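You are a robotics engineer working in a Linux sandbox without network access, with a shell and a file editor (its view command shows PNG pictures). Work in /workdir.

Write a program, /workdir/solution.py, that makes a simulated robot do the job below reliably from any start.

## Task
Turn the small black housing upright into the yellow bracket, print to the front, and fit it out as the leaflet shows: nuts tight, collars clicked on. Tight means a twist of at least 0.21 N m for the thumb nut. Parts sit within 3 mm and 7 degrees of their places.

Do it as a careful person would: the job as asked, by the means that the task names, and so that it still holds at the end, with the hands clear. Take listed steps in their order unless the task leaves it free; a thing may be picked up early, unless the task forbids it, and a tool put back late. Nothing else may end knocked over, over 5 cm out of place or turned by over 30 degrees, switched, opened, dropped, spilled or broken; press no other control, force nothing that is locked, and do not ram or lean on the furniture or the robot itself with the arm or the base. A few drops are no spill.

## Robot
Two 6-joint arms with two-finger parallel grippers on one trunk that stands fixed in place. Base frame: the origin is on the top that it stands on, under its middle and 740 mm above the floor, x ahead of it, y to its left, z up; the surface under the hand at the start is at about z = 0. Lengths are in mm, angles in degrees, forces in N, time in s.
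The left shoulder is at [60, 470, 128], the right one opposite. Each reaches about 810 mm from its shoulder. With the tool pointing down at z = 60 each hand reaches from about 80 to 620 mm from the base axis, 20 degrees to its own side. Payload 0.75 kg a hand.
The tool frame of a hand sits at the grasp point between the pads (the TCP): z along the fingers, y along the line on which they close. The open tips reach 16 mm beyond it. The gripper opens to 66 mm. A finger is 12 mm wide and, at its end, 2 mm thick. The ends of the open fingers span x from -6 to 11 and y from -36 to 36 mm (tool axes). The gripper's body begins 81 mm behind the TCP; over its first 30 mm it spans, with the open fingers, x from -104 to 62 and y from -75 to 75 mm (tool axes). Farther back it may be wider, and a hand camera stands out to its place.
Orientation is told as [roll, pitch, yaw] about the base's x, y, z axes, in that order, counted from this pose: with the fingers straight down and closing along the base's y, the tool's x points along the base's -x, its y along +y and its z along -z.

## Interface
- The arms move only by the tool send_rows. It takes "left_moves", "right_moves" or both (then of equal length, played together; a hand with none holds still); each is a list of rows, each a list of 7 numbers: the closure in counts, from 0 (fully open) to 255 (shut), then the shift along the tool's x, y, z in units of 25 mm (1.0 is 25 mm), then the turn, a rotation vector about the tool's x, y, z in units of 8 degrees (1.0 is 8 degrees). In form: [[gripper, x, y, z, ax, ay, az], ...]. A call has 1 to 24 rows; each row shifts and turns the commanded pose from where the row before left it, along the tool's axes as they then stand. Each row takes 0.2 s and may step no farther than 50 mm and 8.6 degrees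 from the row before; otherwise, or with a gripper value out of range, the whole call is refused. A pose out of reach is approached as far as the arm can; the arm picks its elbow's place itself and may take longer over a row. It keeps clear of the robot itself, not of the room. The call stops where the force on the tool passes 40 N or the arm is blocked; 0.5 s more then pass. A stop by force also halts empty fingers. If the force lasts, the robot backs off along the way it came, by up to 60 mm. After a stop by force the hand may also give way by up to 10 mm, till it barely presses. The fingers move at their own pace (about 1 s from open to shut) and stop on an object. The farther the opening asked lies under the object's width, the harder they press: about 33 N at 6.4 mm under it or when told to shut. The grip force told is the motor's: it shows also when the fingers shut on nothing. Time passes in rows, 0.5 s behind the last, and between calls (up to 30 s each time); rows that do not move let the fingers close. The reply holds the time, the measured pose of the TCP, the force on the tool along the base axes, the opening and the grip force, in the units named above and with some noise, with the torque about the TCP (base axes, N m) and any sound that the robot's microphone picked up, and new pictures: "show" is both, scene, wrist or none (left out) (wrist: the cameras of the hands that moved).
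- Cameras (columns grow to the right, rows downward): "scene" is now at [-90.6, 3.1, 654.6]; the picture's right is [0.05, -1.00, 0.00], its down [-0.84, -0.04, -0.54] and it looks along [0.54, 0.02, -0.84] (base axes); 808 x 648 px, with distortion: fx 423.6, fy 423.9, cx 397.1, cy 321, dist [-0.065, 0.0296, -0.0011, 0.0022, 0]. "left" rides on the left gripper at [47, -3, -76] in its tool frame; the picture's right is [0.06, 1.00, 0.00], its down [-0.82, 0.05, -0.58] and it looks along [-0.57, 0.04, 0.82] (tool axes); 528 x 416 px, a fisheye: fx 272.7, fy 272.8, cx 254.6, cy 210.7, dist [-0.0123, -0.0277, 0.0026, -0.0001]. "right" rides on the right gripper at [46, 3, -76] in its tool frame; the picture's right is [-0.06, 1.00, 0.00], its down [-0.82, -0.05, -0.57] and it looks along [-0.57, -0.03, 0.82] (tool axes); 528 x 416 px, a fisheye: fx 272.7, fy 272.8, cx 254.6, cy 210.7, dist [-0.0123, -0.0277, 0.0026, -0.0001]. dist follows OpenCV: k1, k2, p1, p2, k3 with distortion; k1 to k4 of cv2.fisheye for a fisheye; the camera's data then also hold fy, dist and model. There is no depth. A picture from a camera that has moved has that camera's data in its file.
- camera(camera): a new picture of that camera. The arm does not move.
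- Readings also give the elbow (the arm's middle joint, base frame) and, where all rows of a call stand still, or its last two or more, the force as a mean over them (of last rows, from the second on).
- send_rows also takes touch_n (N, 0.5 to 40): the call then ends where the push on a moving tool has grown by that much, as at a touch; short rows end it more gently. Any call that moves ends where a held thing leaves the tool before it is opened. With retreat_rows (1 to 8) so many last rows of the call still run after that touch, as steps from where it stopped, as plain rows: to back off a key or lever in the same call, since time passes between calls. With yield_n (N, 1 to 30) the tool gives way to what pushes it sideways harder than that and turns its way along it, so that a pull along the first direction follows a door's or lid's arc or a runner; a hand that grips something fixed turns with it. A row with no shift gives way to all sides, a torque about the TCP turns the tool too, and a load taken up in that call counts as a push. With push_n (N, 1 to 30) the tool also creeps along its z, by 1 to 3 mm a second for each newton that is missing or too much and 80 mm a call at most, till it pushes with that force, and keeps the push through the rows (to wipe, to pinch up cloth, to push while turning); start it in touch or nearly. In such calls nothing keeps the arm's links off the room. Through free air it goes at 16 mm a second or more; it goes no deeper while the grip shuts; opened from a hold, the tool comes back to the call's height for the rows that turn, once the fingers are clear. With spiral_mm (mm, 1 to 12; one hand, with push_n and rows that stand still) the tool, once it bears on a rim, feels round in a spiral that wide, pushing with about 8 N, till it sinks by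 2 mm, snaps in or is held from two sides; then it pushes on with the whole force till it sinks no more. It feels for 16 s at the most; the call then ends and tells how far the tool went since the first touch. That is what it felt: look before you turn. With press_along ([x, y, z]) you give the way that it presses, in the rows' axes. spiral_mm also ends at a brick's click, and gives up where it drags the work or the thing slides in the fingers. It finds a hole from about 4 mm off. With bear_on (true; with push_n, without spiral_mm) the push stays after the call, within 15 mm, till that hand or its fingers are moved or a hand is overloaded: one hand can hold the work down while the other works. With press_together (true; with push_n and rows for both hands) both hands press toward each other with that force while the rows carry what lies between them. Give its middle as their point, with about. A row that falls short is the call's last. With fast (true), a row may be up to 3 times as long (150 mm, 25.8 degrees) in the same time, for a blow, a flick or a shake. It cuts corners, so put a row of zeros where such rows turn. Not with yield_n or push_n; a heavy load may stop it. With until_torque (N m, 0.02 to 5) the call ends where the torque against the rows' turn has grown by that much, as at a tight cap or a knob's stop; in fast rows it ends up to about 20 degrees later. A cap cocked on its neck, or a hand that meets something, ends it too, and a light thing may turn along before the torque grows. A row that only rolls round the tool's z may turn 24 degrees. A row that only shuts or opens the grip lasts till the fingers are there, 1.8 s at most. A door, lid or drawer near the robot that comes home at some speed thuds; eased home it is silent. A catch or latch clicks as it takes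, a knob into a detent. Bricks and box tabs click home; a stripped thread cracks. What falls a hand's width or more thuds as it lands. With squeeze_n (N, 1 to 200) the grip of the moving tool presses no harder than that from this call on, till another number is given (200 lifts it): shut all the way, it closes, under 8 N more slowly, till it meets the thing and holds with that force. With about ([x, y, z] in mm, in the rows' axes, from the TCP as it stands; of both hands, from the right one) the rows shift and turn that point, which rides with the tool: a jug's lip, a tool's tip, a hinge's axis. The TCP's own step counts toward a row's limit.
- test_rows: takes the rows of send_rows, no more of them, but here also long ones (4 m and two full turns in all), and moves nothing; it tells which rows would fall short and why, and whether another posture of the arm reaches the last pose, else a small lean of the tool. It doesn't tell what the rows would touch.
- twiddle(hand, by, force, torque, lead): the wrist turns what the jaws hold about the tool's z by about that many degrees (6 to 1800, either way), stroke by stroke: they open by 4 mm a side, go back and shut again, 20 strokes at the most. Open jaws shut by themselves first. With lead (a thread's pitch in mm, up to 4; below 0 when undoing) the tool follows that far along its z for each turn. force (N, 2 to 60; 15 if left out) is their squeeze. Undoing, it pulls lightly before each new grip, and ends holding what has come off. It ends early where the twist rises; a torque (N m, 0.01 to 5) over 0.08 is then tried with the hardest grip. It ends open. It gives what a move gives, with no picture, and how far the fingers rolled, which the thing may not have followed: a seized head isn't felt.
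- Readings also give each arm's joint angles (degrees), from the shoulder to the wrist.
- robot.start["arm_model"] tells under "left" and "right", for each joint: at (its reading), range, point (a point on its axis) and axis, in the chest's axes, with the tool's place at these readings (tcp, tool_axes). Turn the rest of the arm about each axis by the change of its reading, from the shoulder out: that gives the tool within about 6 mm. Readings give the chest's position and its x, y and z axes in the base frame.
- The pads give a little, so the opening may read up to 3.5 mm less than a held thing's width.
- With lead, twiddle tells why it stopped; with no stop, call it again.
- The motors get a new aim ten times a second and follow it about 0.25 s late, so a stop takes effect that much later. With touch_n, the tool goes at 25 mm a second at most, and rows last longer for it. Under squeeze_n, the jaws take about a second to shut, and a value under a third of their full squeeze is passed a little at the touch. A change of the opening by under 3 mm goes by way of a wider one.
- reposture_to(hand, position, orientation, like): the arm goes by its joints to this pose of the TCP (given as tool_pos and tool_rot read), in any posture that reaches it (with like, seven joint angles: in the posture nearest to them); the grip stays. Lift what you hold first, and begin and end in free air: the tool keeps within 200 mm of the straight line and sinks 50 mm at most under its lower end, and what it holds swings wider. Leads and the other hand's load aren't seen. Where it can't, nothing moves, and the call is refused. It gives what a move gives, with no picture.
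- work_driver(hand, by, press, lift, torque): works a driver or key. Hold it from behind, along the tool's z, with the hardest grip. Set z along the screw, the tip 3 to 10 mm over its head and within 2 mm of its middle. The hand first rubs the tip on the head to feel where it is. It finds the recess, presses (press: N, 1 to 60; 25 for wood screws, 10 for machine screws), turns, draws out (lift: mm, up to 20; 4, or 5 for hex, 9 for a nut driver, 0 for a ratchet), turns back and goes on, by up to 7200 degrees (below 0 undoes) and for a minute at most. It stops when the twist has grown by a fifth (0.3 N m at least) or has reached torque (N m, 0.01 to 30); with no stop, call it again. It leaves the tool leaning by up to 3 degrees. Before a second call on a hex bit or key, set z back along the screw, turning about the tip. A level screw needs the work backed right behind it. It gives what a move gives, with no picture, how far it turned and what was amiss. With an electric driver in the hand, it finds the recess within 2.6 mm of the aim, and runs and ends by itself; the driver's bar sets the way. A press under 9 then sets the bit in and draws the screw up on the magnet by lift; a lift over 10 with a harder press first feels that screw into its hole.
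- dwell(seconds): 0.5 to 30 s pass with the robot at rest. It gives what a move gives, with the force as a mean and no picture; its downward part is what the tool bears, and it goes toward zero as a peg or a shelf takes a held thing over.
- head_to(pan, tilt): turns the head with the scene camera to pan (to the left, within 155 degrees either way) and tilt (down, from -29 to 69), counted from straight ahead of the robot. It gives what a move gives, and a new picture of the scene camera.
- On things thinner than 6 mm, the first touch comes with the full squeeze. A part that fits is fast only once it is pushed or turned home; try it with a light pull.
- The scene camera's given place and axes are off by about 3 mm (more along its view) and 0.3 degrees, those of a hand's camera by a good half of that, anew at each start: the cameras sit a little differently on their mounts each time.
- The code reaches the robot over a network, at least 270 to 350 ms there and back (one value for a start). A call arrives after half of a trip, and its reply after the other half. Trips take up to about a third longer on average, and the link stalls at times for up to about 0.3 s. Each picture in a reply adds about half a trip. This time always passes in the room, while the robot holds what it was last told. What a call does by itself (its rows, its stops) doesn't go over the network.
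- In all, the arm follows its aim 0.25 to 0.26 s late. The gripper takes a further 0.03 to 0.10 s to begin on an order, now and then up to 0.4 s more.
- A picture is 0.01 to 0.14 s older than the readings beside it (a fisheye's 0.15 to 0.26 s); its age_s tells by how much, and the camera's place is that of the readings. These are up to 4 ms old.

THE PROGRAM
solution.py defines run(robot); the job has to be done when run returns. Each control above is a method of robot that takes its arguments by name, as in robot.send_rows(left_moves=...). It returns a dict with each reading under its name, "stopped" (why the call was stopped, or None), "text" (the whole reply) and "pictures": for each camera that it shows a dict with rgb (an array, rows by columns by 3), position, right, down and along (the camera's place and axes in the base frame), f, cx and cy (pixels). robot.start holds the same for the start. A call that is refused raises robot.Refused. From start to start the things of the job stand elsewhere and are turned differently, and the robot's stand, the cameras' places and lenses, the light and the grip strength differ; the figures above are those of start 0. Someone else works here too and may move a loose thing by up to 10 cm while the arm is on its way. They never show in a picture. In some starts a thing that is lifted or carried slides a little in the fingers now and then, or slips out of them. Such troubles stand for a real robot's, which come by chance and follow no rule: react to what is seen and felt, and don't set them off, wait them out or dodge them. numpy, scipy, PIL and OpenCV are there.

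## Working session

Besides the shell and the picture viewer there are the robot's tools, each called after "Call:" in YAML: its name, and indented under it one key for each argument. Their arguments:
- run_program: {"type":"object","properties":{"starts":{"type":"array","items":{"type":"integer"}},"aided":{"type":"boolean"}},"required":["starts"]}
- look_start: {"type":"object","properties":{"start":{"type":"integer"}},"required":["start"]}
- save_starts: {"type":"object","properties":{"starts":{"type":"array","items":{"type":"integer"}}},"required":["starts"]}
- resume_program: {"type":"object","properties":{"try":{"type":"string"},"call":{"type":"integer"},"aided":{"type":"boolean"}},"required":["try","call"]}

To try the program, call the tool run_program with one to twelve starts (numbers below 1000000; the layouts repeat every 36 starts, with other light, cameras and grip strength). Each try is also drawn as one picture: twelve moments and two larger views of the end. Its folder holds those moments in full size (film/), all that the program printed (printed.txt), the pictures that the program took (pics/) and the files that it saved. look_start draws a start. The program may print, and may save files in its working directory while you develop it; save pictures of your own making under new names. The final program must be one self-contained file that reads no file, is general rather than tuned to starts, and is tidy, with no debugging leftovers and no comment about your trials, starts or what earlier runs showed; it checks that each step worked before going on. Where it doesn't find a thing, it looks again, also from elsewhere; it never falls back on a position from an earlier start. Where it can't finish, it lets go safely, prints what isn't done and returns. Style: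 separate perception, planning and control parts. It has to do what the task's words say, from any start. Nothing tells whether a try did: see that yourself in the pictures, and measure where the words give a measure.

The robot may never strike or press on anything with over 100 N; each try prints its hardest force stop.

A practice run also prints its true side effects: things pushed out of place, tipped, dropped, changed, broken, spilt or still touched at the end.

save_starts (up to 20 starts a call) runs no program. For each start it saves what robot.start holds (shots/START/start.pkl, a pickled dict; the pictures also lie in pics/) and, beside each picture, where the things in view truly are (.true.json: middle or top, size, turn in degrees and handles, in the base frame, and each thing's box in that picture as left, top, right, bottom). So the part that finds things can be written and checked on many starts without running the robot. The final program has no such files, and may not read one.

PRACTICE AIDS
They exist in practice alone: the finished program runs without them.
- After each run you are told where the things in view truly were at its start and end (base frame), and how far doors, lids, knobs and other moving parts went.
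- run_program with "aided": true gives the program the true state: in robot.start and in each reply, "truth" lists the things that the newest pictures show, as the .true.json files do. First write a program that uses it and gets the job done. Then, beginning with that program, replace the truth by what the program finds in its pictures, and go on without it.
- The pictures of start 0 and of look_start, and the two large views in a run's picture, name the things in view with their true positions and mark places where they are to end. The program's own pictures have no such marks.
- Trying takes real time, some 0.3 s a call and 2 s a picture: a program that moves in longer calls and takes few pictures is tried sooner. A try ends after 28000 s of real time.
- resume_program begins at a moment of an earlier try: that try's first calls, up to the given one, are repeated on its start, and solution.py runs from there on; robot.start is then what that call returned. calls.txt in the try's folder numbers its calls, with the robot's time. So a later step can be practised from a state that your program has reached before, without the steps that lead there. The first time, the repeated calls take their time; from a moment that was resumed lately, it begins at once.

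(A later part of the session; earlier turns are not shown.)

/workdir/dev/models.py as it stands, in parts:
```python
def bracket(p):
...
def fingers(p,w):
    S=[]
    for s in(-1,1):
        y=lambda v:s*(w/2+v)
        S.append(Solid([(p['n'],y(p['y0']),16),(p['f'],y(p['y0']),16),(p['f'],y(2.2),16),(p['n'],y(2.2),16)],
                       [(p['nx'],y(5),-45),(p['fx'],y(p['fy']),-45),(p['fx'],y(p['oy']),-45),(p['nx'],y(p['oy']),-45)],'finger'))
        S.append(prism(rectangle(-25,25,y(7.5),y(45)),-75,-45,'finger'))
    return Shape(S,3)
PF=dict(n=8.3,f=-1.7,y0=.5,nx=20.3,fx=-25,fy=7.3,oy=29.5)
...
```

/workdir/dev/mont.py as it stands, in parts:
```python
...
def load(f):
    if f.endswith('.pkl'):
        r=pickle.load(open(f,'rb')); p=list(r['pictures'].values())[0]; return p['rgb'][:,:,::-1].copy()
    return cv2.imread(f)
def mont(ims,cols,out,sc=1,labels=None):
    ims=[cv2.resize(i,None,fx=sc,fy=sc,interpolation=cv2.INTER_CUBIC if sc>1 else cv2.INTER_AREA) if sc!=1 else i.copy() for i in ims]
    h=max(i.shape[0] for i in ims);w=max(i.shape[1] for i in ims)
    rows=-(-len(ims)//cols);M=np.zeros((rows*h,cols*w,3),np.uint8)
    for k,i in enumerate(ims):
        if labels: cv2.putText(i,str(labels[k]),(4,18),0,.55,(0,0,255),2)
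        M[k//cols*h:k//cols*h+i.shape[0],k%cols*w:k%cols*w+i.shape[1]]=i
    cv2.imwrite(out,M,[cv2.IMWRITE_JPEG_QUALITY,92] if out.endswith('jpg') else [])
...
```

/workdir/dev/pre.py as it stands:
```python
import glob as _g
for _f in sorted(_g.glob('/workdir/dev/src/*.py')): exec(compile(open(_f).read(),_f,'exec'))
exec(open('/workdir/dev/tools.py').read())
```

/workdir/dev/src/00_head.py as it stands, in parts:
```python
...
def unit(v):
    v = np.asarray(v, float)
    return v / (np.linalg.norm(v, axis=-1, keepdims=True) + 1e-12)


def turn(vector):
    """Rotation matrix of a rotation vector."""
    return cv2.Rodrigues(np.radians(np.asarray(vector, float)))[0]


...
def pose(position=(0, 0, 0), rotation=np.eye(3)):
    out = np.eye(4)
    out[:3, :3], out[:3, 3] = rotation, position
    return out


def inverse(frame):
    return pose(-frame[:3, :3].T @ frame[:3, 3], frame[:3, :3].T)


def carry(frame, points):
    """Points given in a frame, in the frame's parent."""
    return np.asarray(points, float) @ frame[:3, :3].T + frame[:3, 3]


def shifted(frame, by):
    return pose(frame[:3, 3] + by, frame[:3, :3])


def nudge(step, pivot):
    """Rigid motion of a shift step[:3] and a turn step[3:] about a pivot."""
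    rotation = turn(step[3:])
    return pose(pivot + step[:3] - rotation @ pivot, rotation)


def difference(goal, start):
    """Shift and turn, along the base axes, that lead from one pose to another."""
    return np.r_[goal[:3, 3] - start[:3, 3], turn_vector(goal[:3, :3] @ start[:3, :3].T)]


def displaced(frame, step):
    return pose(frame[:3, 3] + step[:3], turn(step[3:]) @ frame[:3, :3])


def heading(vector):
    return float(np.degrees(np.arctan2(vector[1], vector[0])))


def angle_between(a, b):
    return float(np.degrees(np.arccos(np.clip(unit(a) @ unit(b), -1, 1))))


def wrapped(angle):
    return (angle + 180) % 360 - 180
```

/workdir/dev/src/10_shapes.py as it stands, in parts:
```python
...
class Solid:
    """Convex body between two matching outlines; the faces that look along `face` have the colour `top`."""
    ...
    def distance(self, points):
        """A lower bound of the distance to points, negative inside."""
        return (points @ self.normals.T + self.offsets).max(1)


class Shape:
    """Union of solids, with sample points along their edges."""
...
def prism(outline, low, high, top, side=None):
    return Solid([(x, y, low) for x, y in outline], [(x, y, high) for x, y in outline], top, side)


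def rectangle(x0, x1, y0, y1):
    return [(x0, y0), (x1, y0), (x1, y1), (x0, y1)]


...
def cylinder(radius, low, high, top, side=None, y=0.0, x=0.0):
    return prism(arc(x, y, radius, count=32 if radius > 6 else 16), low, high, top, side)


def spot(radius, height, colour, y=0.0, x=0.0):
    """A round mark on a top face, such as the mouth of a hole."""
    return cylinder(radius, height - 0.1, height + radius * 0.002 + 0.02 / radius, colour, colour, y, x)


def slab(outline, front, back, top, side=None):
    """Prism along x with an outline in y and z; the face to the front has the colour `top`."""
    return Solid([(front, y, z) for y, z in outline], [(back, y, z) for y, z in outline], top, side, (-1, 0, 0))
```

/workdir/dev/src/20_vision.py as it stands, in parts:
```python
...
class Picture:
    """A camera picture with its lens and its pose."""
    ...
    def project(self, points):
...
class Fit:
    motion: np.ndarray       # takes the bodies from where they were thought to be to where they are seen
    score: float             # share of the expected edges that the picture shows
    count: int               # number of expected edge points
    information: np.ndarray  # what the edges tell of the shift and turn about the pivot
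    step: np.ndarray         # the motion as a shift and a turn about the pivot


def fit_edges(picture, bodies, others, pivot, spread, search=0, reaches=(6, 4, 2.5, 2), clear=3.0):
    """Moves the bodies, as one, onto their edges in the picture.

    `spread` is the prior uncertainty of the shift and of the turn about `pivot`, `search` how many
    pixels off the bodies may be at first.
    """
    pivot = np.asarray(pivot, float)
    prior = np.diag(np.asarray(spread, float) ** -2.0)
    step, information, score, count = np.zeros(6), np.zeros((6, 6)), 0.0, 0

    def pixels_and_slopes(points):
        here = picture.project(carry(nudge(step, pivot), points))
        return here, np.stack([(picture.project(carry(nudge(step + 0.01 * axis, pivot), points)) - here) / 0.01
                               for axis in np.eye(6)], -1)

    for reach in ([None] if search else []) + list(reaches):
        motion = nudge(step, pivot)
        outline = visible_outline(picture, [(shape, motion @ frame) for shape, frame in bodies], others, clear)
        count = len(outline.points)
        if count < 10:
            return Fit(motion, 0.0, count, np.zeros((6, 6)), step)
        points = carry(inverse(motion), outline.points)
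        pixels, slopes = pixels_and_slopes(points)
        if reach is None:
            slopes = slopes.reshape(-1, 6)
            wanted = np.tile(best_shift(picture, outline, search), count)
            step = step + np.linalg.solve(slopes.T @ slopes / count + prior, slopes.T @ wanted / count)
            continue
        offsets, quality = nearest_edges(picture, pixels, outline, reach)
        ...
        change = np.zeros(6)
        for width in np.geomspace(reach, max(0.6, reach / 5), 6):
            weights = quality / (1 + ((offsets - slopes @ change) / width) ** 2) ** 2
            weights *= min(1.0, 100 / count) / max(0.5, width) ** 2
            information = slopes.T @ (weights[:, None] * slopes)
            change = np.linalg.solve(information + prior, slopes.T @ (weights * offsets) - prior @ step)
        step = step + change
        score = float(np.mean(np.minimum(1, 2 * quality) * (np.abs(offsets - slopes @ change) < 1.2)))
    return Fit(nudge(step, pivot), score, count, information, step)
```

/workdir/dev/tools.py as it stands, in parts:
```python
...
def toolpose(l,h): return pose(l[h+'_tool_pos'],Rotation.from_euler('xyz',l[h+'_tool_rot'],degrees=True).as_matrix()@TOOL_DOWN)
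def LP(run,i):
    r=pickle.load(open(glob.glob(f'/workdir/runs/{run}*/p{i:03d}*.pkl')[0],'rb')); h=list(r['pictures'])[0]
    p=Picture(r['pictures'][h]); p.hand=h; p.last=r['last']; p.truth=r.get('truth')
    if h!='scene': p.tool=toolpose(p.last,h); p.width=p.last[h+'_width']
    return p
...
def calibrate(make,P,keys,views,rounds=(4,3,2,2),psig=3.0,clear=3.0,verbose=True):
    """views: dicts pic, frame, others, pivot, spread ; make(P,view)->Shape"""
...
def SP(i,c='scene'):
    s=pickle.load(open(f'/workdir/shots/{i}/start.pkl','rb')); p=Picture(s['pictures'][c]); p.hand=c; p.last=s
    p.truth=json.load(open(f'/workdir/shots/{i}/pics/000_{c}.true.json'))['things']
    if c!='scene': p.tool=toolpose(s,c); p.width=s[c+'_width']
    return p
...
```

```bash
cd /workdir/dev; sed -i "s/^PB=.*/PB=dict(W=49.2,L=134.4,T=11.5,sa=35.6,sb=120,pw=15.2,p0=65.8,p1=122,ph=59.5,sy=104.8,sh=88,ww=24.5,w0=51.5,w1=64.6,wh=52,wh2=52,wi=20,sr=3.7,scr=4.5,g0=12,g1=15,gy0=67,gy1=77,gh=63)/" models.py
cat > t4.py <<'E'
exec(open('/workdir/dev/pre.py').read()); exec(open('/workdir/dev/models.py').read())
B=bracket(PB); V=[]
for run in('006_start3/','006_start34','006_start28'):
    run=run.rstrip('/'); 
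    fs=sorted(glob.glob(f'/workdir/runs/{run}/p*cal.pkl'))
    for fn in fs:
        r=pickle.load(open(fn,'rb')); h=list(r['pictures'])[0]; p=Picture(r['pictures'][h]); p.last=r['last']; p.hand=h; p.tool=toolpose(p.last,h); p.width=66; p.run=run
        oth=[(fingers(PF,66),p.tool)]; F=pose([255,0,0])
        f=fit_edges(p,[(B,F)],oth,p.pose[:3,3],[6,6,6,3,3,3],search=40,reaches=(10,6,4,2.5))
        V.append(dict(pic=p,frame=F,others=oth,pivot=p.pose[:3,3],spread=[12,12,12,3,3,3],step=f.step))
PB=calibrate(lambda P,v:bracket(P),PB,['W','T','sa','sb','pw','p1','ph','sy','sh','sr','scr','ww','wh','gh'],V,rounds=(3,2.5,2,2))
print(np.percentile([v['score'] for v in V],[0,5,50]),np.percentile([v['rms'] for v in V],[50,95,100]))
B=bracket(PB); D=[]
for v in V:
    p=v['pic']; M=nudge(v['step'],v['pivot']); f=fit_edges(p,[(B,M@v['frame'])],v['others'],v['pivot'],[30,30,30,9,9,9],reaches=(2,))
    D.append(dict(run=p.run,hand=p.hand,last=p.last,cam=p.pose,true=inverse(f.motion@M)@p.pose,info=f.information,score=f.score,tool=p.tool))
pickle.dump(D,open('cal.pkl','wb'))
for d in D[:10]+D[24:34]: print(d['hand'][0],np.array(d['last'][d['hand']+'_joint angles'])[[0,1,3,4,5,6]],difference(d['true'],d['cam']),np.sqrt(np.diag(np.linalg.inv(d['info']))))
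ims=[cv2.resize((255*(LP(r,i).rgb[0:330,130:680,::-1]/255.)**.55).astype('uint8'),None,fx=1.5,fy=1.5) for r,i in(('006_start34',1),('006_start34',26))]
mont(ims,2,'v.jpg')
E
python3 t4.py
```

```text
{'W': 49.63, 'L': 134.4, 'T': 10.44, 'sa': 35.87, 'sb': 120.18, 'pw': 15.24, 'p0': 65.8, 'p1': 122.27, 'ph': 58.26, 'sy': 105.26, 'sh': 87.37, 'ww': 22.71, 'w0': 51.5, 'w1': 64.6, 'wh': 51.59, 'wh2': 52.0, 'wi': 20.0, 'sr': 3.69, 'scr': 4.56, 'g0': 12.0, 'g1': 15.0, 'gy0': 67.0, 'gy1': 77.0, 'gh': 63.43}
sd {'W': 0.02, 'T': 0.14, 'sa': 0.03, 'sb': 0.04, 'pw': 0.03, 'p1': 0.07, 'ph': 0.14, 'sy': 0.05, 'sh': 0.16, 'sr': 0.02, 'scr': 0.02, 'ww': 0.11, 'wh': 0.11, 'gh': 0.16}
[0.37 0.92 0.97] [0.21 0.33 1.39]
l [64.4 31.2 59.  10.8 93.6 76.9] [ 0.88  0.37  0.26 -0.11  1.64  1.07] [0.87 1.32 0.31 0.26 0.22 0.07]
l [74.6 13.1 76.1 -8.8 79.7 11.6] [-2.4   3.54 -3.31 -0.43  1.39  1.13] [0.89 0.99 0.73 0.19 0.18 0.11]
l [64.2 30.3 64.3  4.  86.8 46.2] [-0.44  2.39 -0.27 -0.48  1.45  1.29] [0.55 0.79 0.27 0.17 0.16 0.06]
l [ 60.2   4.6  97.3  18.4  67.4 -48.8] [-2.64  2.98 -3.03 -0.8   1.49  1.56] [0.47 0.37 0.61 0.13 0.13 0.06]
l [77.6 39.2 49.6 -7.6 94.8 14.2] [-2.19  5.34 -2.75 -0.54  0.93  1.1 ] [0.78 0.98 0.37 0.2  0.22 0.11]
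l [ 73.3 -11.2 122.5   1.8  41.   -6.5] [-2.59  2.93 -2.09 -0.17  1.76  1.93] [0.91 0.47 0.87 0.14 0.28 0.09]
l [71.1 21.  62.8  2.2 86.  23.2] [-2.47  2.43 -1.62 -0.3   1.36  1.  ] [0.9  1.28 0.57 0.23 0.19 0.1 ]
l [ 53.3   7.8  95.6  19.5  68.7 -71.6] [-1.48  4.07 -4.2  -1.15  1.83  1.6 ] [0.43 0.38 0.49 0.12 0.13 0.06]
l [ 68.5  33.3  57.9   2.2  97.  -20.8] [-1.66  5.82 -3.11 -0.78  1.15  1.2 ] [0.59 0.84 0.41 0.19 0.16 0.06]
l [ 35.3  20.6  79.1  30.1  85.4 -92. ] [-0.43  2.68  2.53 -1.1   1.07  1.25] [1.18 0.61 1.25 0.15 0.32 0.11]
r [ 58.1   8.1 102.6   7.9  43.5 -33.2] [-2.71  1.95  0.35  2.16  0.41 -0.71] [0.46 0.25 0.45 0.11 0.14 0.06]
r [ 70.3  23.1  51.6   5.3 112.5 -15. ] [-3.75 -3.62 -2.    2.82  0.9   0.27] [1.48 1.25 0.79 0.21 0.25 0.09]
r [ 59.5 -11.5 122.4  22.2  46.9 -52.5] [-3.45  0.57  1.24  2.12  0.19 -0.96] [0.59 0.39 0.64 0.12 0.16 0.06]
r [63.6 19.7 82.2 -0.3 75.5 72.1] [-3.51  2.89  1.8   2.13  0.26 -0.44] [0.47 0.66 0.29 0.16 0.14 0.06]
r [ 66.1  48.3  35.    9.3 104.9  42.2] [-4.02  2.59  1.4   2.03  0.36 -0.3 ] [0.41 0.77 0.27 0.17 0.12 0.06]
r [69.2 19.1 76.5 -4.7 79.4  4.5] [-4.28 -0.26 -0.82  2.58  0.67 -0.05] [0.58 0.67 0.49 0.15 0.15 0.07]
r [ 58.6  35.4  48.2  13.4  97.2 -59.4] [-2.55 -0.49 -3.05  2.73  1.04 -0.39] [0.88 1.62 0.69 0.31 0.2  0.13]
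r [ 70.6   6.5 109.7   5.5  33.8 -13.9] [-3.86 -1.7   1.5   2.54  0.52 -0.63] [0.79 1.18 0.51 0.19 0.27 0.12]
r [ 63.2  29.7  59.7   1.9  84.1 -49.8] [-2.56  0.64 -3.13  2.57  1.1  -0.22] [0.78 1.37 0.56 0.27 0.19 0.09]
r [ 77.1   4.2 101.2 -16.3  58.1  30.6] [-4.68  1.68  1.68  2.17  1.32 -0.2 ] [0.97 0.56 0.49 0.13 0.26 0.1 ]
```

View /workdir/dev/v.jpg

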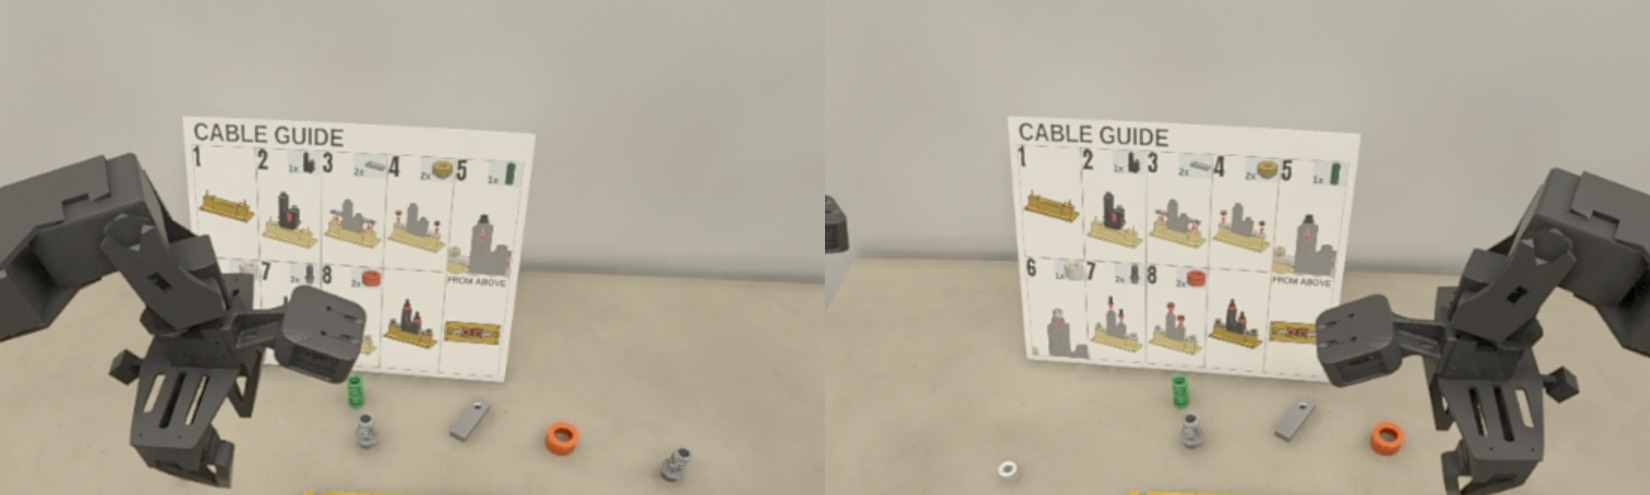

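```bash
cd /workdir/dev; cat > t5.py <<'E'
exec(open('/workdir/dev/pre.py').read())
D=[d for d in pickle.load(open('cal.pkl','rb')) if d['score']>.8]; print(len(D))
SG={'left':-1,'right':1}
def axes(h,q):
    s=SG[h]; sh=np.array([60,-470.*s,128]); A=turn([0,0,s*q[0]]); A2=A@turn([0,q[1],0]); e=sh+A2@[60,0,300]; B=A2@turn([0,q[2]-90,0]); w=e+B@[300,0,0]
    C=B@turn([s*q[3],0,0]); E=C@turn([0,q[4],0])
    return np.array([sh,sh,e,w,w,w]),np.array([UP,A[:,1],A[:,1],B[:,0],C[:,1],E[:,0]]),e,w,w+200*E[:,0]
def feats(d,prev,model):
    h=d['hand']; q=np.array(d['last'][h+'_joint angles'])[[0,1,3,4,5,6]]; P,A,e,w,tcp=axes(h,q); c=d['cam'][:3,3]; R=d['cam'][:3,:3]
    J=np.array([np.r_[np.radians(1)*np.cross(a,c-p),a] for p,a in zip(P,A)]).T
    # gravity torque
    ms=[((P[0]+e)/2,.8,1),((e+w)/2,.8,2),(w+(tcp-w)*.35,.9,4)]
    tau=np.array([sum(np.cross(p-P[j],[0,0,-9.81*m])@A[j]/1000 for p,m,k in ms if k>=j) for j in range(6)])
    F=[J]; sig=[2]*6
    if 'm' in model: F.append(np.block([[R,np.zeros((3,3))],[np.zeros((3,3)),R]])); sig+=[1.3]*3+[.15]*3
    if 'w' in model: F.append(np.eye(6)[:,:3]); sig+=[2,2,1]
    if 'g' in model: F.append((J*tau)[:,1:5]); sig+=[1]*4
    if 'b' in model:
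        qp=np.array(prev['last'][h+'_joint angles'])[[0,1,3,4,5,6]]; s=SG[h]; F.append(J*np.sign(q-qp)*[s,1,1,s,1,s]); sig+=[.5]*6
    if 's' in model: F.append(J*np.radians(q-[60,20,70,0,80,0])); sig+=[.7]*6
    if 't' in model: F.append(np.c_[np.eye(6)[:,:3],np.array([np.r_[np.radians(1)*np.cross(a,c-tcp),a] for a in np.eye(3)]).T]); sig+=[3]*3+[2]*3
    if 'r' in model: F.append(np.array([np.r_[np.radians(1)*np.cross(a,c-tcp),a] for a in R.T]).T); sig+=[2]*3
    return np.hstack(F),np.array(sig)
for model in('m','mw','mwg','mwgb','mwgs','mwgt','mwgr','mwgbstr'):
    out=[]
    for run in sorted({d['run'] for d in D}):
        for h in SG:
            S=[d for d in D if d['run']==run and d['hand']==h]; H=0;g=0;L=[]
            for prev,d in zip(S,S[1:]):
                F,sig=feats(d,prev,model); y=difference(d['true'],d['cam']); W=np.linalg.inv(np.linalg.inv(d['info'])+np.diag([.5]*3+[.1]*3)**2); H=H+F.T@W@F; g=g+F.T@W@y; L.append((F,y,W,d))
            x=np.linalg.solve(H+np.diag(sig**-2.),g)
            for F,y,W,d in L:
                xl=np.linalg.solve(H-F.T@W@F+np.diag(sig**-2.),g-F.T@W@y); r=y-F@xl; tcp=d['tool'][:3,3]-d['cam'][:3,3]
                out.append(np.r_[r[:3]+np.radians(np.cross(r[3:],tcp)),r[3:]])
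            if model in('mwg','mwgbstr'): print(run[4:],h[0],np.round(np.r_[x[:6],x[12:]],1))
    print(model,np.std(out,0))
E
python3 t5.py
```

```text
143
m [0.96 1.37 1.44 0.27 0.3  0.11]
mw [0.82 1.1  1.25 0.24 0.3  0.1 ]
start28 l [ 0.2  0.7  0.3 -0.8 -1.6 -1.4 -5.   2.3  0.3 -0.  -0.1 -0.7  0.1]
start28 r [ 0.9  0.2  0.1 -2.6 -0.4  0.7 -1.8  0.6 -1.6 -0.  -0.1 -0.2  0.4]
start3 l [ 0.6  0.5  0.7 -1.8  0.1 -0.6 -0.4  3.5 -0.4 -0.  -0.2 -0.8  0.2]
start3 r [-0.1 -0.5  0.1  1.5 -1.4  0.  -2.2 -1.8 -1.1  0.  -0.   0.2  0.2]
start34 l [-0.4  0.   1.4  0.  -2.7  3.6 -8.2  2.8 -2.1 -0.  -0.4 -0.3  0.1]
start34 r [-0.   0.3  0.6 -0.1  1.  -1.1  2.5 -3.2 -0.5 -0.  -0.1  0.   0.5]
mwg [0.8  1.12 1.25 0.23 0.31 0.1 ]
mwgb [0.81 1.14 1.28 0.23 0.31 0.1 ]
mwgs [0.8  1.12 1.19 0.23 0.31 0.1 ]
mwgt [0.8  1.08 1.23 0.23 0.31 0.09]
mwgr [0.8  1.12 1.26 0.24 0.3  0.1 ]
start28 l [ 0.2  1.4  1.4 -0.9 -1.3 -0.6 -1.  -0.2  0.2 -0.2 -0.2 -0.1 -0.  -0.   0.   0.   0.  -0.  -0.  -0.6  0.5 -0.5  0.  -0.4  0.  -2.1 -0.4  1.9 -0.5 -0.6  0.3 -0.4  0.5
 -0.5]
start28 r [ 0.9 -0.7  0.9 -2.7 -0.3  0.3 -0.3  0.5 -0.4  0.1 -0.2 -0.6  0.2 -0.  -0.  -0.  -0.  -0.  -0.   0.2 -0.4 -0.2 -0.2 -0.1  0.  -0.7  1.2 -3.6 -0.   0.1 -0.2 -0.3 -0.3
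 -0. ]
start3 l [ 0.5  1.1  0.8 -1.8  0.3 -0.2  0.1  0.8 -0.  -0.1 -0.2 -0.2 -0.1  0.  -0.   0.   0.  -0.   0.  -0.2  0.4 -0.2 -0.1 -0.3  0.1  0.3  1.8 -0.3 -0.3 -0.1  0.1 -0.2  0.4
 -0.2]
start3 r [ 0.  -1.9  1.   1.1 -1.4 -0.2 -0.6 -0.3 -0.3  0.2 -0.2 -0.3  0.4 -0.  -0.  -0.1 -0.  -0.  -0.   0.3 -0.7 -0.  -0.2  0.   0.1 -1.3 -0.6 -2.4  0.1  0.6 -0.4 -0.4 -0.
 -0.1]
start34 l [-0.4  1.   2.   0.3 -2.6  2.  -2.3  0.3 -0.1 -0.2 -0.5  0.1 -0.  -0.   0.   0.  -0.  -0.  -0.  -0.2  0.4 -0.6 -0.1 -0.4  0.  -5.2  0.6 -1.3 -0.7  0.1  0.4 -0.2 -0.8
  1.8]
start34 r [-0.1 -0.5  1.4  0.3  1.  -0.5  1.2 -0.7 -0.2  0.  -0.2 -0.8  0.5 -0.  -0.  -0.   0.  -0.  -0.   0.3 -0.3 -0.2 -0.5 -0.1  0.1  2.8 -1.5 -1.5 -0.4 -0.5  0.1 -0.5  0.4
 -0.4]
mwgbstr [0.81 1.06 1.19 0.22 0.3  0.1 ]
```

```bash
cd /workdir/dev/src; cat > 15_things.py <<'E'
# The bracket's frame: origin under its middle, FRONT toward -x. The housing's frame: origin in the
# middle of its underside, print toward -x, tall tower toward +y.
POCKET_FLOOR = 10.5
WALL_TOP = 52.0
PEDESTAL_TOP = 58.0
STUD_Y, STUD_TOP = 105.2, 87.5
TALL_MOUTH = np.array([0.0, 30.5, 174.0])
SHORT_MOUTH = np.array([0.0, -30.5, 118.5])
HOUSING_HALF = 19.0
CLAMP_HOLE = 21.0
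FINGER_TIP = 16.0
FULL_OPENING = 66.0


def stud_solid(side):
    return cylinder(3.7, PEDESTAL_TOP, STUD_TOP, 'steel', 'steel', y=side * STUD_Y)


def bracket_shape():
    solids = [prism(rectangle(-49.6, 49.6, -134.4, 134.4), 0, POCKET_FLOOR, 'yellow')]
    for s in (-1, 1):
        solids += [prism(rectangle(-15.2, 15.2, s * 65.8, s * 122.3), POCKET_FLOOR, PEDESTAL_TOP, 'yellow'),
                   prism(rectangle(-24, 24, s * 51.5, s * 64.6), POCKET_FLOOR, WALL_TOP, 'yellow'),
                   prism(rectangle(s * 20, s * 24, -51.5, 51.5), POCKET_FLOOR, WALL_TOP - 1, 'yellow'),
                   stud_solid(s)]
        for t in (-1, 1):
            solids += [spot(4.5, POCKET_FLOOR, 'steel', s * 120.2, t * 35.9),
                       prism(rectangle(t * 12, t * 15, s * 67, s * 77), PEDESTAL_TOP, PEDESTAL_TOP + 5, 'yellow')]
    return Shape(solids, 4)


def housing_shape():
    half, t = 49.6, HOUSING_HALF
    belly = (arc(half - 6, 6, 6, 270, 360, 4) + rectangle(-half, half, 0, 84)[2:]
             + arc(35 - half, 35, 35, 180, 270, 9))
    solids = [slab(belly, -t, t, 'black'),
              slab(rectangle(11.6, half, 84, 160), -t, t, 'black'),
              slab(rectangle(-half, -11.6, 84, 104), -t, t, 'black'),
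              slab(rectangle(-63.8, 63.8, 40.2, 46.6), -9, 9, 'black'),
              slab(rectangle(-39.8, 39.8, 46.4, 79.4), -t - 0.02, 0.1 - t, 'orange', 'orange')]
    for mouth in (TALL_MOUTH, SHORT_MOUTH):
        solids += [cylinder(15, mouth[2] - 14.5, mouth[2], 'black', y=mouth[1]), spot(11.5, mouth[2], 'hole', mouth[1])]
    for s, z in ((1, 63.2), (1, 91.3), (1, 142), (-1, 63.2), (-1, 91.3)):
        solids.append(slab(rectangle(s * (half - 1), s * (half + 1.6), z - 6, z + 6), -7.5, 7.5, 'orange', 'orange'))
    return Shape(solids, 3)


def finger_shape(opening):
    """Both fingers in the tool frame."""
    solids = []
    for s in (-1, 1):
        def at(x, y, z):
            return x, s * (opening / 2 + y), z
        solids += [Solid([at(8.3, 0.5, FINGER_TIP), at(-1.7, 0.5, FINGER_TIP), at(-1.7, 2.2, FINGER_TIP), at(8.3, 2.2, FINGER_TIP)],
                         [at(20.3, 5, -45), at(-25, 7.3, -45), at(-25, 29.5, -45), at(20.3, 29.5, -45)], 'finger'),
                   prism(rectangle(-25, 25, s * (opening / 2 + 7.5), s * (opening / 2 + 45)), -75, -45, 'finger')]
    return Shape(solids, 3)


def ring_shape(radius, height, bore, colour, inside):
    return Shape([cylinder(radius, 0, height, colour), spot(bore, height, inside)], 3)


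@dataclass(frozen=True, eq=False)
class Kind:
    """A sort of thing. Its frame has the origin in the middle of its underside."""
    name: str
    shape: Shape
    height: float
    radius: float         # of a circle round it, seen from above
    width: float = 0.0    # between the fingers
    grip: tuple = (0, 0, 0)  # the point that the middle of the finger tips goes to
    round: bool = True


BRACKET = bracket_shape()
HOUSING = Kind('housing', housing_shape(), 174, 64, 38, round=False)
CLAMP = Kind('toe clamp', Shape([prism(rectangle(-34, 34, -11, 11), 0, 12, 'steel', 'shade'),
                                 spot(4.7, 12, 'hole', x=-CLAMP_HOLE)], 2), 12, 36, 22, (-6, 0, 5.5), round=False)
NUT = Kind('thumb nut', ring_shape(14.5, 16, 4.5, 'brass', 'hole'), 16, 15, 30, (0, 0, 6))
SPRING = Kind('spring', ring_shape(10.3, 45, 7, 'green', 'green side'), 45, 11, 21, (0, 0, 32))
SLIDER = Kind('slider', ring_shape(11, 14, 6, 'white', 'white side'), 14, 11, 22, (0, 0, 7))
SPOUT = Kind('hose spout', Shape([cylinder(11, 0, 12, 'grey'), cylinder(15.5, 12, 15, 'grey'), cylinder(10, 15, 50, 'grey'),
                                  spot(7, 50, 'hole')], 3), 50, 16, 20, (0, 0, 30))
COLLAR = Kind('collar', ring_shape(20, 20.5, 11.5, 'orange', 'orange side'), 20.5, 20, 40, (0, 0, 8))


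@dataclass(eq=False)
class Thing:
    kind: Kind
    pose: np.ndarray

    @property
    def body(self):
        return self.kind.shape, self.pose


E
cat > 40_plan.py <<'E'
# ======================================================================================
# Planning: reach, clearance and routes
# ======================================================================================

DOWN = np.diag([-1.0, 1.0, -1.0])


def tool_rotation(yaw, pitch=0.0, roll=0.0):
    """A negative pitch leans the wrist toward the camera's side."""
    return Rotation.from_euler('xyz', [roll, pitch, yaw], degrees=True).as_matrix() @ DOWN


def tool_angles(tool):
    """Yaw, pitch and roll of a tool pose."""
    return Rotation.from_matrix(tool[:3, :3] @ DOWN).as_euler('xyz', degrees=True)[::-1]


@dataclass
class Posture:
    joints: np.ndarray
    points: np.ndarray  # a point on each joint's axis
    axes: np.ndarray
    slack: float        # distance from the nearest limit of reach, in mm or degrees


class Linkage:
    """Kinematics of one arm: a turntable, a shoulder, an elbow and a three-axis wrist."""

    def __init__(self, model, chest):
        points = np.array(model['point']) + chest
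        self.shoulder = points[1]
        self.upper = np.linalg.norm(points[3] - points[1])
        self.fore = np.linalg.norm(points[5] - points[3])
        self.hand = np.linalg.norm(np.array(model['tcp']) + chest - points[5])
        self.crank = angle_between(points[3] - points[1], UP) - model['at'][1]
        self.limits = np.array(model['range'], float)[[0, 1, 3, 4, 5, 6]]
        self.limits[4, 0] = 8.0

    def posture(self, tool):
        wrist = tool[:3, 3] - self.hand * tool[:3, 2]
        span = wrist - self.shoulder
        length = np.linalg.norm(span)
        spare = self.upper + self.fore - 4 - length
        length = np.clip(length, 50, self.upper + self.fore - 0.1)
        at_shoulder = np.degrees(np.arccos((self.upper ** 2 + length ** 2 - self.fore ** 2) / (2 * self.upper * length)))
        at_elbow = np.degrees(np.arccos((self.upper ** 2 + self.fore ** 2 - length ** 2) / (2 * self.upper * self.fore)))
        lean = angle_between(span, UP) - at_shoulder
        table = turn([0, 0, heading(span)])
        elbow = self.shoulder + table @ turn([0, lean, 0]) @ UP * self.upper
        forearm = table @ turn([0, lean + 90 - at_elbow, 0])
        z, y = forearm.T @ tool[:3, 2], forearm.T @ tool[:3, 1]
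        roll, bend = np.degrees(np.arctan2(z[1], -z[2])), np.degrees(np.arccos(np.clip(z[0], -1, 1)))
        y = turn([0, -bend, 0]) @ turn([-roll, 0, 0]) @ y
        joints = np.array([heading(span), lean - self.crank, 180 - at_elbow + self.crank, roll, bend, heading(y[1:])])
        slack = min(spare, np.hypot(*span[:2]) / 2 - 45, *(joints - self.limits[:, 0]), *(self.limits[:, 1] - joints))
        axes = [UP, table[:, 1], table[:, 1], forearm[:, 0], forearm @ turn([roll, 0, 0])[:, 1], tool[:3, 2]]
        return Posture(joints, np.array([self.shoulder, self.shoulder, elbow, wrist, wrist, wrist]), np.array(axes), slack)


def gripper_spheres(opening):
    """Rows of x, y, z and radius in the tool frame that cover the gripper."""
    spheres = [(47, 0, -76, 14), (0, 0, -135, 38), (0, 0, -168, 38), (0, 0, -200, 38)]
    spheres += [(x, y, z, 12) for x in (-92, -66) for y in (-11, 11) for z in (-93, -115)]
    spheres += [(x * (1 - abs(y) / 150), y, -93, 12) for x in (-22, 22) for y in (-63, -42, -21, 0, 21, 42, 63)]
    for z, x0, x1, y0, y1 in ((15, -2, 8, 1, 2), (0, -8, 11, 2, 9), (-15, -14, 14, 3, 16), (-30, -19, 17, 4, 23),
                              (-45, -25, 20, 6, 30), (-65, -25, 25, 7, 36)):
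        spheres += [(x, s * (opening / 2 + y), z, 0) for s in (-1, 1) for x in (x0, (x0 + x1) / 2, x1) for y in (y0, y1)]
    return np.array(spheres, float)


class Surroundings:
    """What one arm has to keep clear of, with the gripper as it is and with what it holds."""

    def __init__(self, linkage, bodies, opening, load=None):
        self.linkage = linkage
        self.solids = [(solid, inverse(frame), carry(frame, solid.centre)) for shape, frame in bodies for solid in shape.solids
                       if np.ptp(solid.corners, axis=0).min() > 1]
        self.spheres = gripper_spheres(opening)
        if load is not None:
            shape, frame = load
            points = carry(frame, shape.points[::max(1, len(shape.points) // 120)])
            self.spheres = np.vstack([self.spheres, np.c_[points, np.zeros(len(points))]])

    def clearance(self, tool, posture=None, enough=40.0, table=True):
        """Distance of the arm from everything, up to `enough`."""
        _, shoulder, elbow, wrist = (posture or self.linkage.posture(tool)).points[:4]
        share = np.linspace(0, 1, 9)[:, None]
        points = np.vstack([carry(tool, self.spheres[:, :3]), wrist + share * (elbow - wrist), elbow + share[:6] * (shoulder - elbow)])
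        radii = np.r_[self.spheres[:, 3], np.full(15, 36.0)]
        heights = points[:, 2] - radii
        least = min(enough, heights.min() if table else heights[radii > 0].min())
        for solid, frame, centre in self.solids:
            near = np.linalg.norm(points - centre, axis=1) - radii < solid.radius + least
            if near.any():
                least = min(least, (solid.distance(carry(frame, points[near])) - radii[near]).min())
        return least

    def passable(self, path, margins):
        """Whether the arm can follow the poses, and keep the margin that goes with each."""
        postures = []
        for tool in path:
            postures.append(self.linkage.posture(tool))
            if postures[-1].slack < -1 or len(postures) > 1 and np.abs(postures[-1].joints - postures[-2].joints).max() > 45:
                return False
        order = np.argsort(np.abs(np.arange(len(path)) - len(path) / 2))
        return all(self.clearance(path[i], postures[i], margins[i] + 1) >= margins[i] for i in order)


def leg(start, goal, way=0, step=35.0):
    """Poses along a straight line, without the first; `way` adds a full turn of yaw."""
    begin = tool_angles(start)
    change = wrapped(tool_angles(goal) - begin) + [360 * way, 0, 0]
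    shift = goal[:3, 3] - start[:3, 3]
    count = int(max(1, np.ceil(np.linalg.norm(shift) / step), np.ceil(np.linalg.norm(change) / 7)))
    return [pose(start[:3, 3] + t * shift, tool_rotation(*(begin + t * change))) for t in np.arange(1, count + 1) / count]


def plan_route(surroundings, start, goal):
    """The shortest clear route that rises, crosses (by way of a third point if need be) and sinks."""
    ends = [surroundings.clearance(start), surroundings.clearance(goal)]
    here, there = start[:3, 3], goal[:3, 3]
    inward = unit(surroundings.linkage.shoulder * [1, 1, 0] - (here + there) / 2 * [1, 1, 0])
    aside = np.cross(UP, unit((there - here) * [1, 1, 0]))
    long_way = -int(np.sign(wrapped(tool_angles(goal)[0] - tool_angles(start)[0])))
    options = [(rise + sink + 1.5 * np.linalg.norm(bow) + 200 * abs(way) + 0.2 * abs(here[2] + rise - there[2] - sink), rise, sink, bow, way)
               for rise in (0, 20, 45, 80, 120, 170, 230) for sink in (0, 20, 45, 80, 120, 170, 230)
               for bow in (np.zeros(3), 80 * inward, 90 * aside, -90 * aside, 180 * aside, -180 * aside)
               for way in (0, long_way)]
    options.sort(key=lambda option: option[0])
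    for margin in (22.0, 10.0):
        for _, rise, sink, bow, way in options:
            top, over = shifted(start, rise * UP), shifted(goal, sink * UP)
            if min(surroundings.linkage.posture(top).slack, surroundings.linkage.posture(over).slack) < -1:
                continue
            across = leg(top, over, way, 35.0 if not bow.any() else 20.0)
            share = np.arange(1, len(across) + 1) / len(across)
            across = [shifted(tool, bow * np.sin(np.pi * t)) for tool, t in zip(across, share)]
            up, down = leg(start, top) if rise else [], leg(over, goal, step=25.0) if sink else []
            margins = [min(margin, ends[0] - 1)] * len(up)
            margins += [min(margin, *(clear - 1 + 0.25 * np.linalg.norm(tool[:3, 3] - end) for clear, end in zip(ends, (here, there))))
                        for tool in across]
            margins += [min(margin, ends[1] - 1)] * len(down)
            if surroundings.passable([start] + up + across + down, [-np.inf] + margins):
                return up + across + down
    return None


E
cat > 30_calib.py <<'E'
class PoseError:
    """Kalman filter for how far a tool truly lies from its reading.

    The error is linear in offsets, scale errors and sag of the joints, an offset of the whole arm and one of
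    the tool; the rest is a local term that fades with the distance from the last observation.
    """
    SPREAD = np.r_[0.8, 0.8, 1.0, 2.0, 2.0, 2.0,  [0.5] * 6,  0.2, 0.4, 0.3, 0.6,  3.0, 3.0, 2.0,  1.0, 1.0, 1.0, 0.5, 0.5, 0.5,
                   0.7, 0.7, 0.7, 0.15, 0.15, 0.15]
    USUAL_JOINTS = np.array([60.0, 20.0, 70.0, 0.0, 80.0, 0.0])

    def __init__(self, linkage):
        self.linkage = linkage
        self.state = np.zeros(len(self.SPREAD))
        self.covariance = np.diag(self.SPREAD ** 2)
        self.last_seen = pose()

    def _fading(self, reading):
        step = difference(reading, self.last_seen)
        return np.exp(-np.linalg.norm(step[:3]) / 150 - np.linalg.norm(step[3:]) / 90)

    def _terms(self, reading):
        posture, tcp = self.linkage.posture(reading), reading[:3, 3]
        joints = np.vstack([np.radians(np.cross(posture.axes, tcp - posture.points)).T, posture.axes.T])
        _, shoulder, elbow, wrist = posture.points[:4]
        weights = (((shoulder + elbow) / 2, 8, 1), ((elbow + wrist) / 2, 8, 2), (wrist + 0.35 * (tcp - wrist), 9, 4))
        torques = [sum(np.cross(place - posture.points[j], -weight * UP) @ posture.axes[j] / 1000
                       for place, weight, last in weights if j <= last) for j in range(1, 5)]
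        usual = self.USUAL_JOINTS * [-np.sign(shoulder[1]), 1, 1, 1, 1, 1]
        return np.hstack([joints, joints * np.radians(posture.joints - usual), joints[:, 1:5] * torques, np.eye(6)[:, :3],
                          np.kron(np.eye(2), reading[:3, :3]), np.eye(6)])

    def _carried_to(self, reading):
        keep = np.r_[np.ones(len(self.state) - 6), np.full(6, self._fading(reading))]
        return keep * self.state, self.covariance * np.outer(keep, keep) + np.diag((1 - keep ** 2) * self.SPREAD ** 2)

    def true(self, reading):
        return displaced(reading, self._terms(reading) @ self._carried_to(reading)[0])

    def reading(self, true):
        reading = true
        for _ in range(2):
            reading = displaced(reading, difference(true, self.true(reading)))
        return reading

    def doubt(self, reading):
        """Covariance of the true pose."""
        terms = self._terms(reading)
        return terms @ self._carried_to(reading)[1] @ terms.T

    def learn(self, reading, information, evidence, noise):
        """Takes in that the true pose lies off the estimate by x, where information @ x = evidence."""
        terms = self._terms(reading)
        state, covariance = self._carried_to(reading)
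        soften = np.linalg.inv(np.eye(6) + information @ np.diag(np.square(noise)))
        self.covariance = np.linalg.inv(np.linalg.inv(covariance) + terms.T @ soften @ information @ terms)
        self.state = state + self.covariance @ terms.T @ soften @ evidence
        self.last_seen = reading


E
python3 - <<'E'
s=open('20_vision.py').read()
s=s.replace('''    prior = np.diag(np.asarray(spread, float) ** -2.0)
''','''    spread = np.asarray(spread, float)
    prior = np.linalg.inv(spread if spread.ndim == 2 else np.diag(spread ** 2))
''')
s=s.replace('''    step: np.ndarray         # the motion as a shift and a turn about the pivot
''','''    evidence: np.ndarray     # the information times the shift and turn that the edges alone would give
    step: np.ndarray         # the motion as a shift and a turn about the pivot
''')
s=s.replace("return Fit(motion, 0.0, count, np.zeros((6, 6)), step)","return Fit(motion, 0.0, count, np.zeros((6, 6)), np.zeros(6), step)")
s=s.replace("return Fit(nudge(step, pivot), score, count, information, step)","return Fit(nudge(step, pivot), score, count, information, (information + prior) @ step, step)")
s=s.replace("`spread` is the prior uncertainty of the shift and of the turn about `pivot`,","`spread` is the prior uncertainty (deviations or a covariance) of the shift and turn about `pivot`,\n   ")
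open('20_vision.py','w').write(s)
E
cd ..; cat > t6.py <<'E'
exec(open('/workdir/dev/pre.py').read())
s=SP(0).last
for h in('left','right'):
    L=Linkage(s['arm_model'][h],np.array(s['chest position'])); print(L.posture(toolpose(s,h)).joints,s[h+'_joint angles'],L.crank,L.upper,L.fore,L.hand)
D=[d for d in pickle.load(open('cal.pkl','rb')) if d['score']>.8]
d=D[3]; print(Linkage(s['arm_model']['left'],np.array(s['chest position'])).posture(d['tool']).joints,d['last']['left_joint angles'])
# post
ims=[]
for r,i in(('005',8),('005',17),('005',16),('005',7)):
    p=LP(r,i); im=(255*(p.rgb[:,:,::-1]/255.)**.6).astype('uint8').copy()
    for z in(0,25,50,75,100,150,200):
        u,v=p.project(np.array([0,0,z])); cv2.circle(im,(int(u),int(v)),2,(0,0,255),-1)
    ims.append(im)
mont(ims[:2],2,'v.jpg',1.4)
E
python3 t6.py
```

```text
[-50.48   9.69  73.33   0.01  97.63 -50.38] [50.5, 9.8, 0.0, 73.2, 0.0, 97.7, 50.4] 11.227159024313497 305.8470696279433 300.04547988596664 199.81373826641646
[ 52.24  19.77  58.94   0.01 101.94  52.04] [52.2, 19.8, 0.0, 58.9, 0.1, 102.0, 52.0] 11.22569413427233 305.9095454542077 300.0177661406071 199.81451398734777
[-60.16   4.51  97.38 -18.4   67.41  48.71] [60.2, 4.6, 0.0, 97.3, 18.4, 67.4, -48.8]
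```

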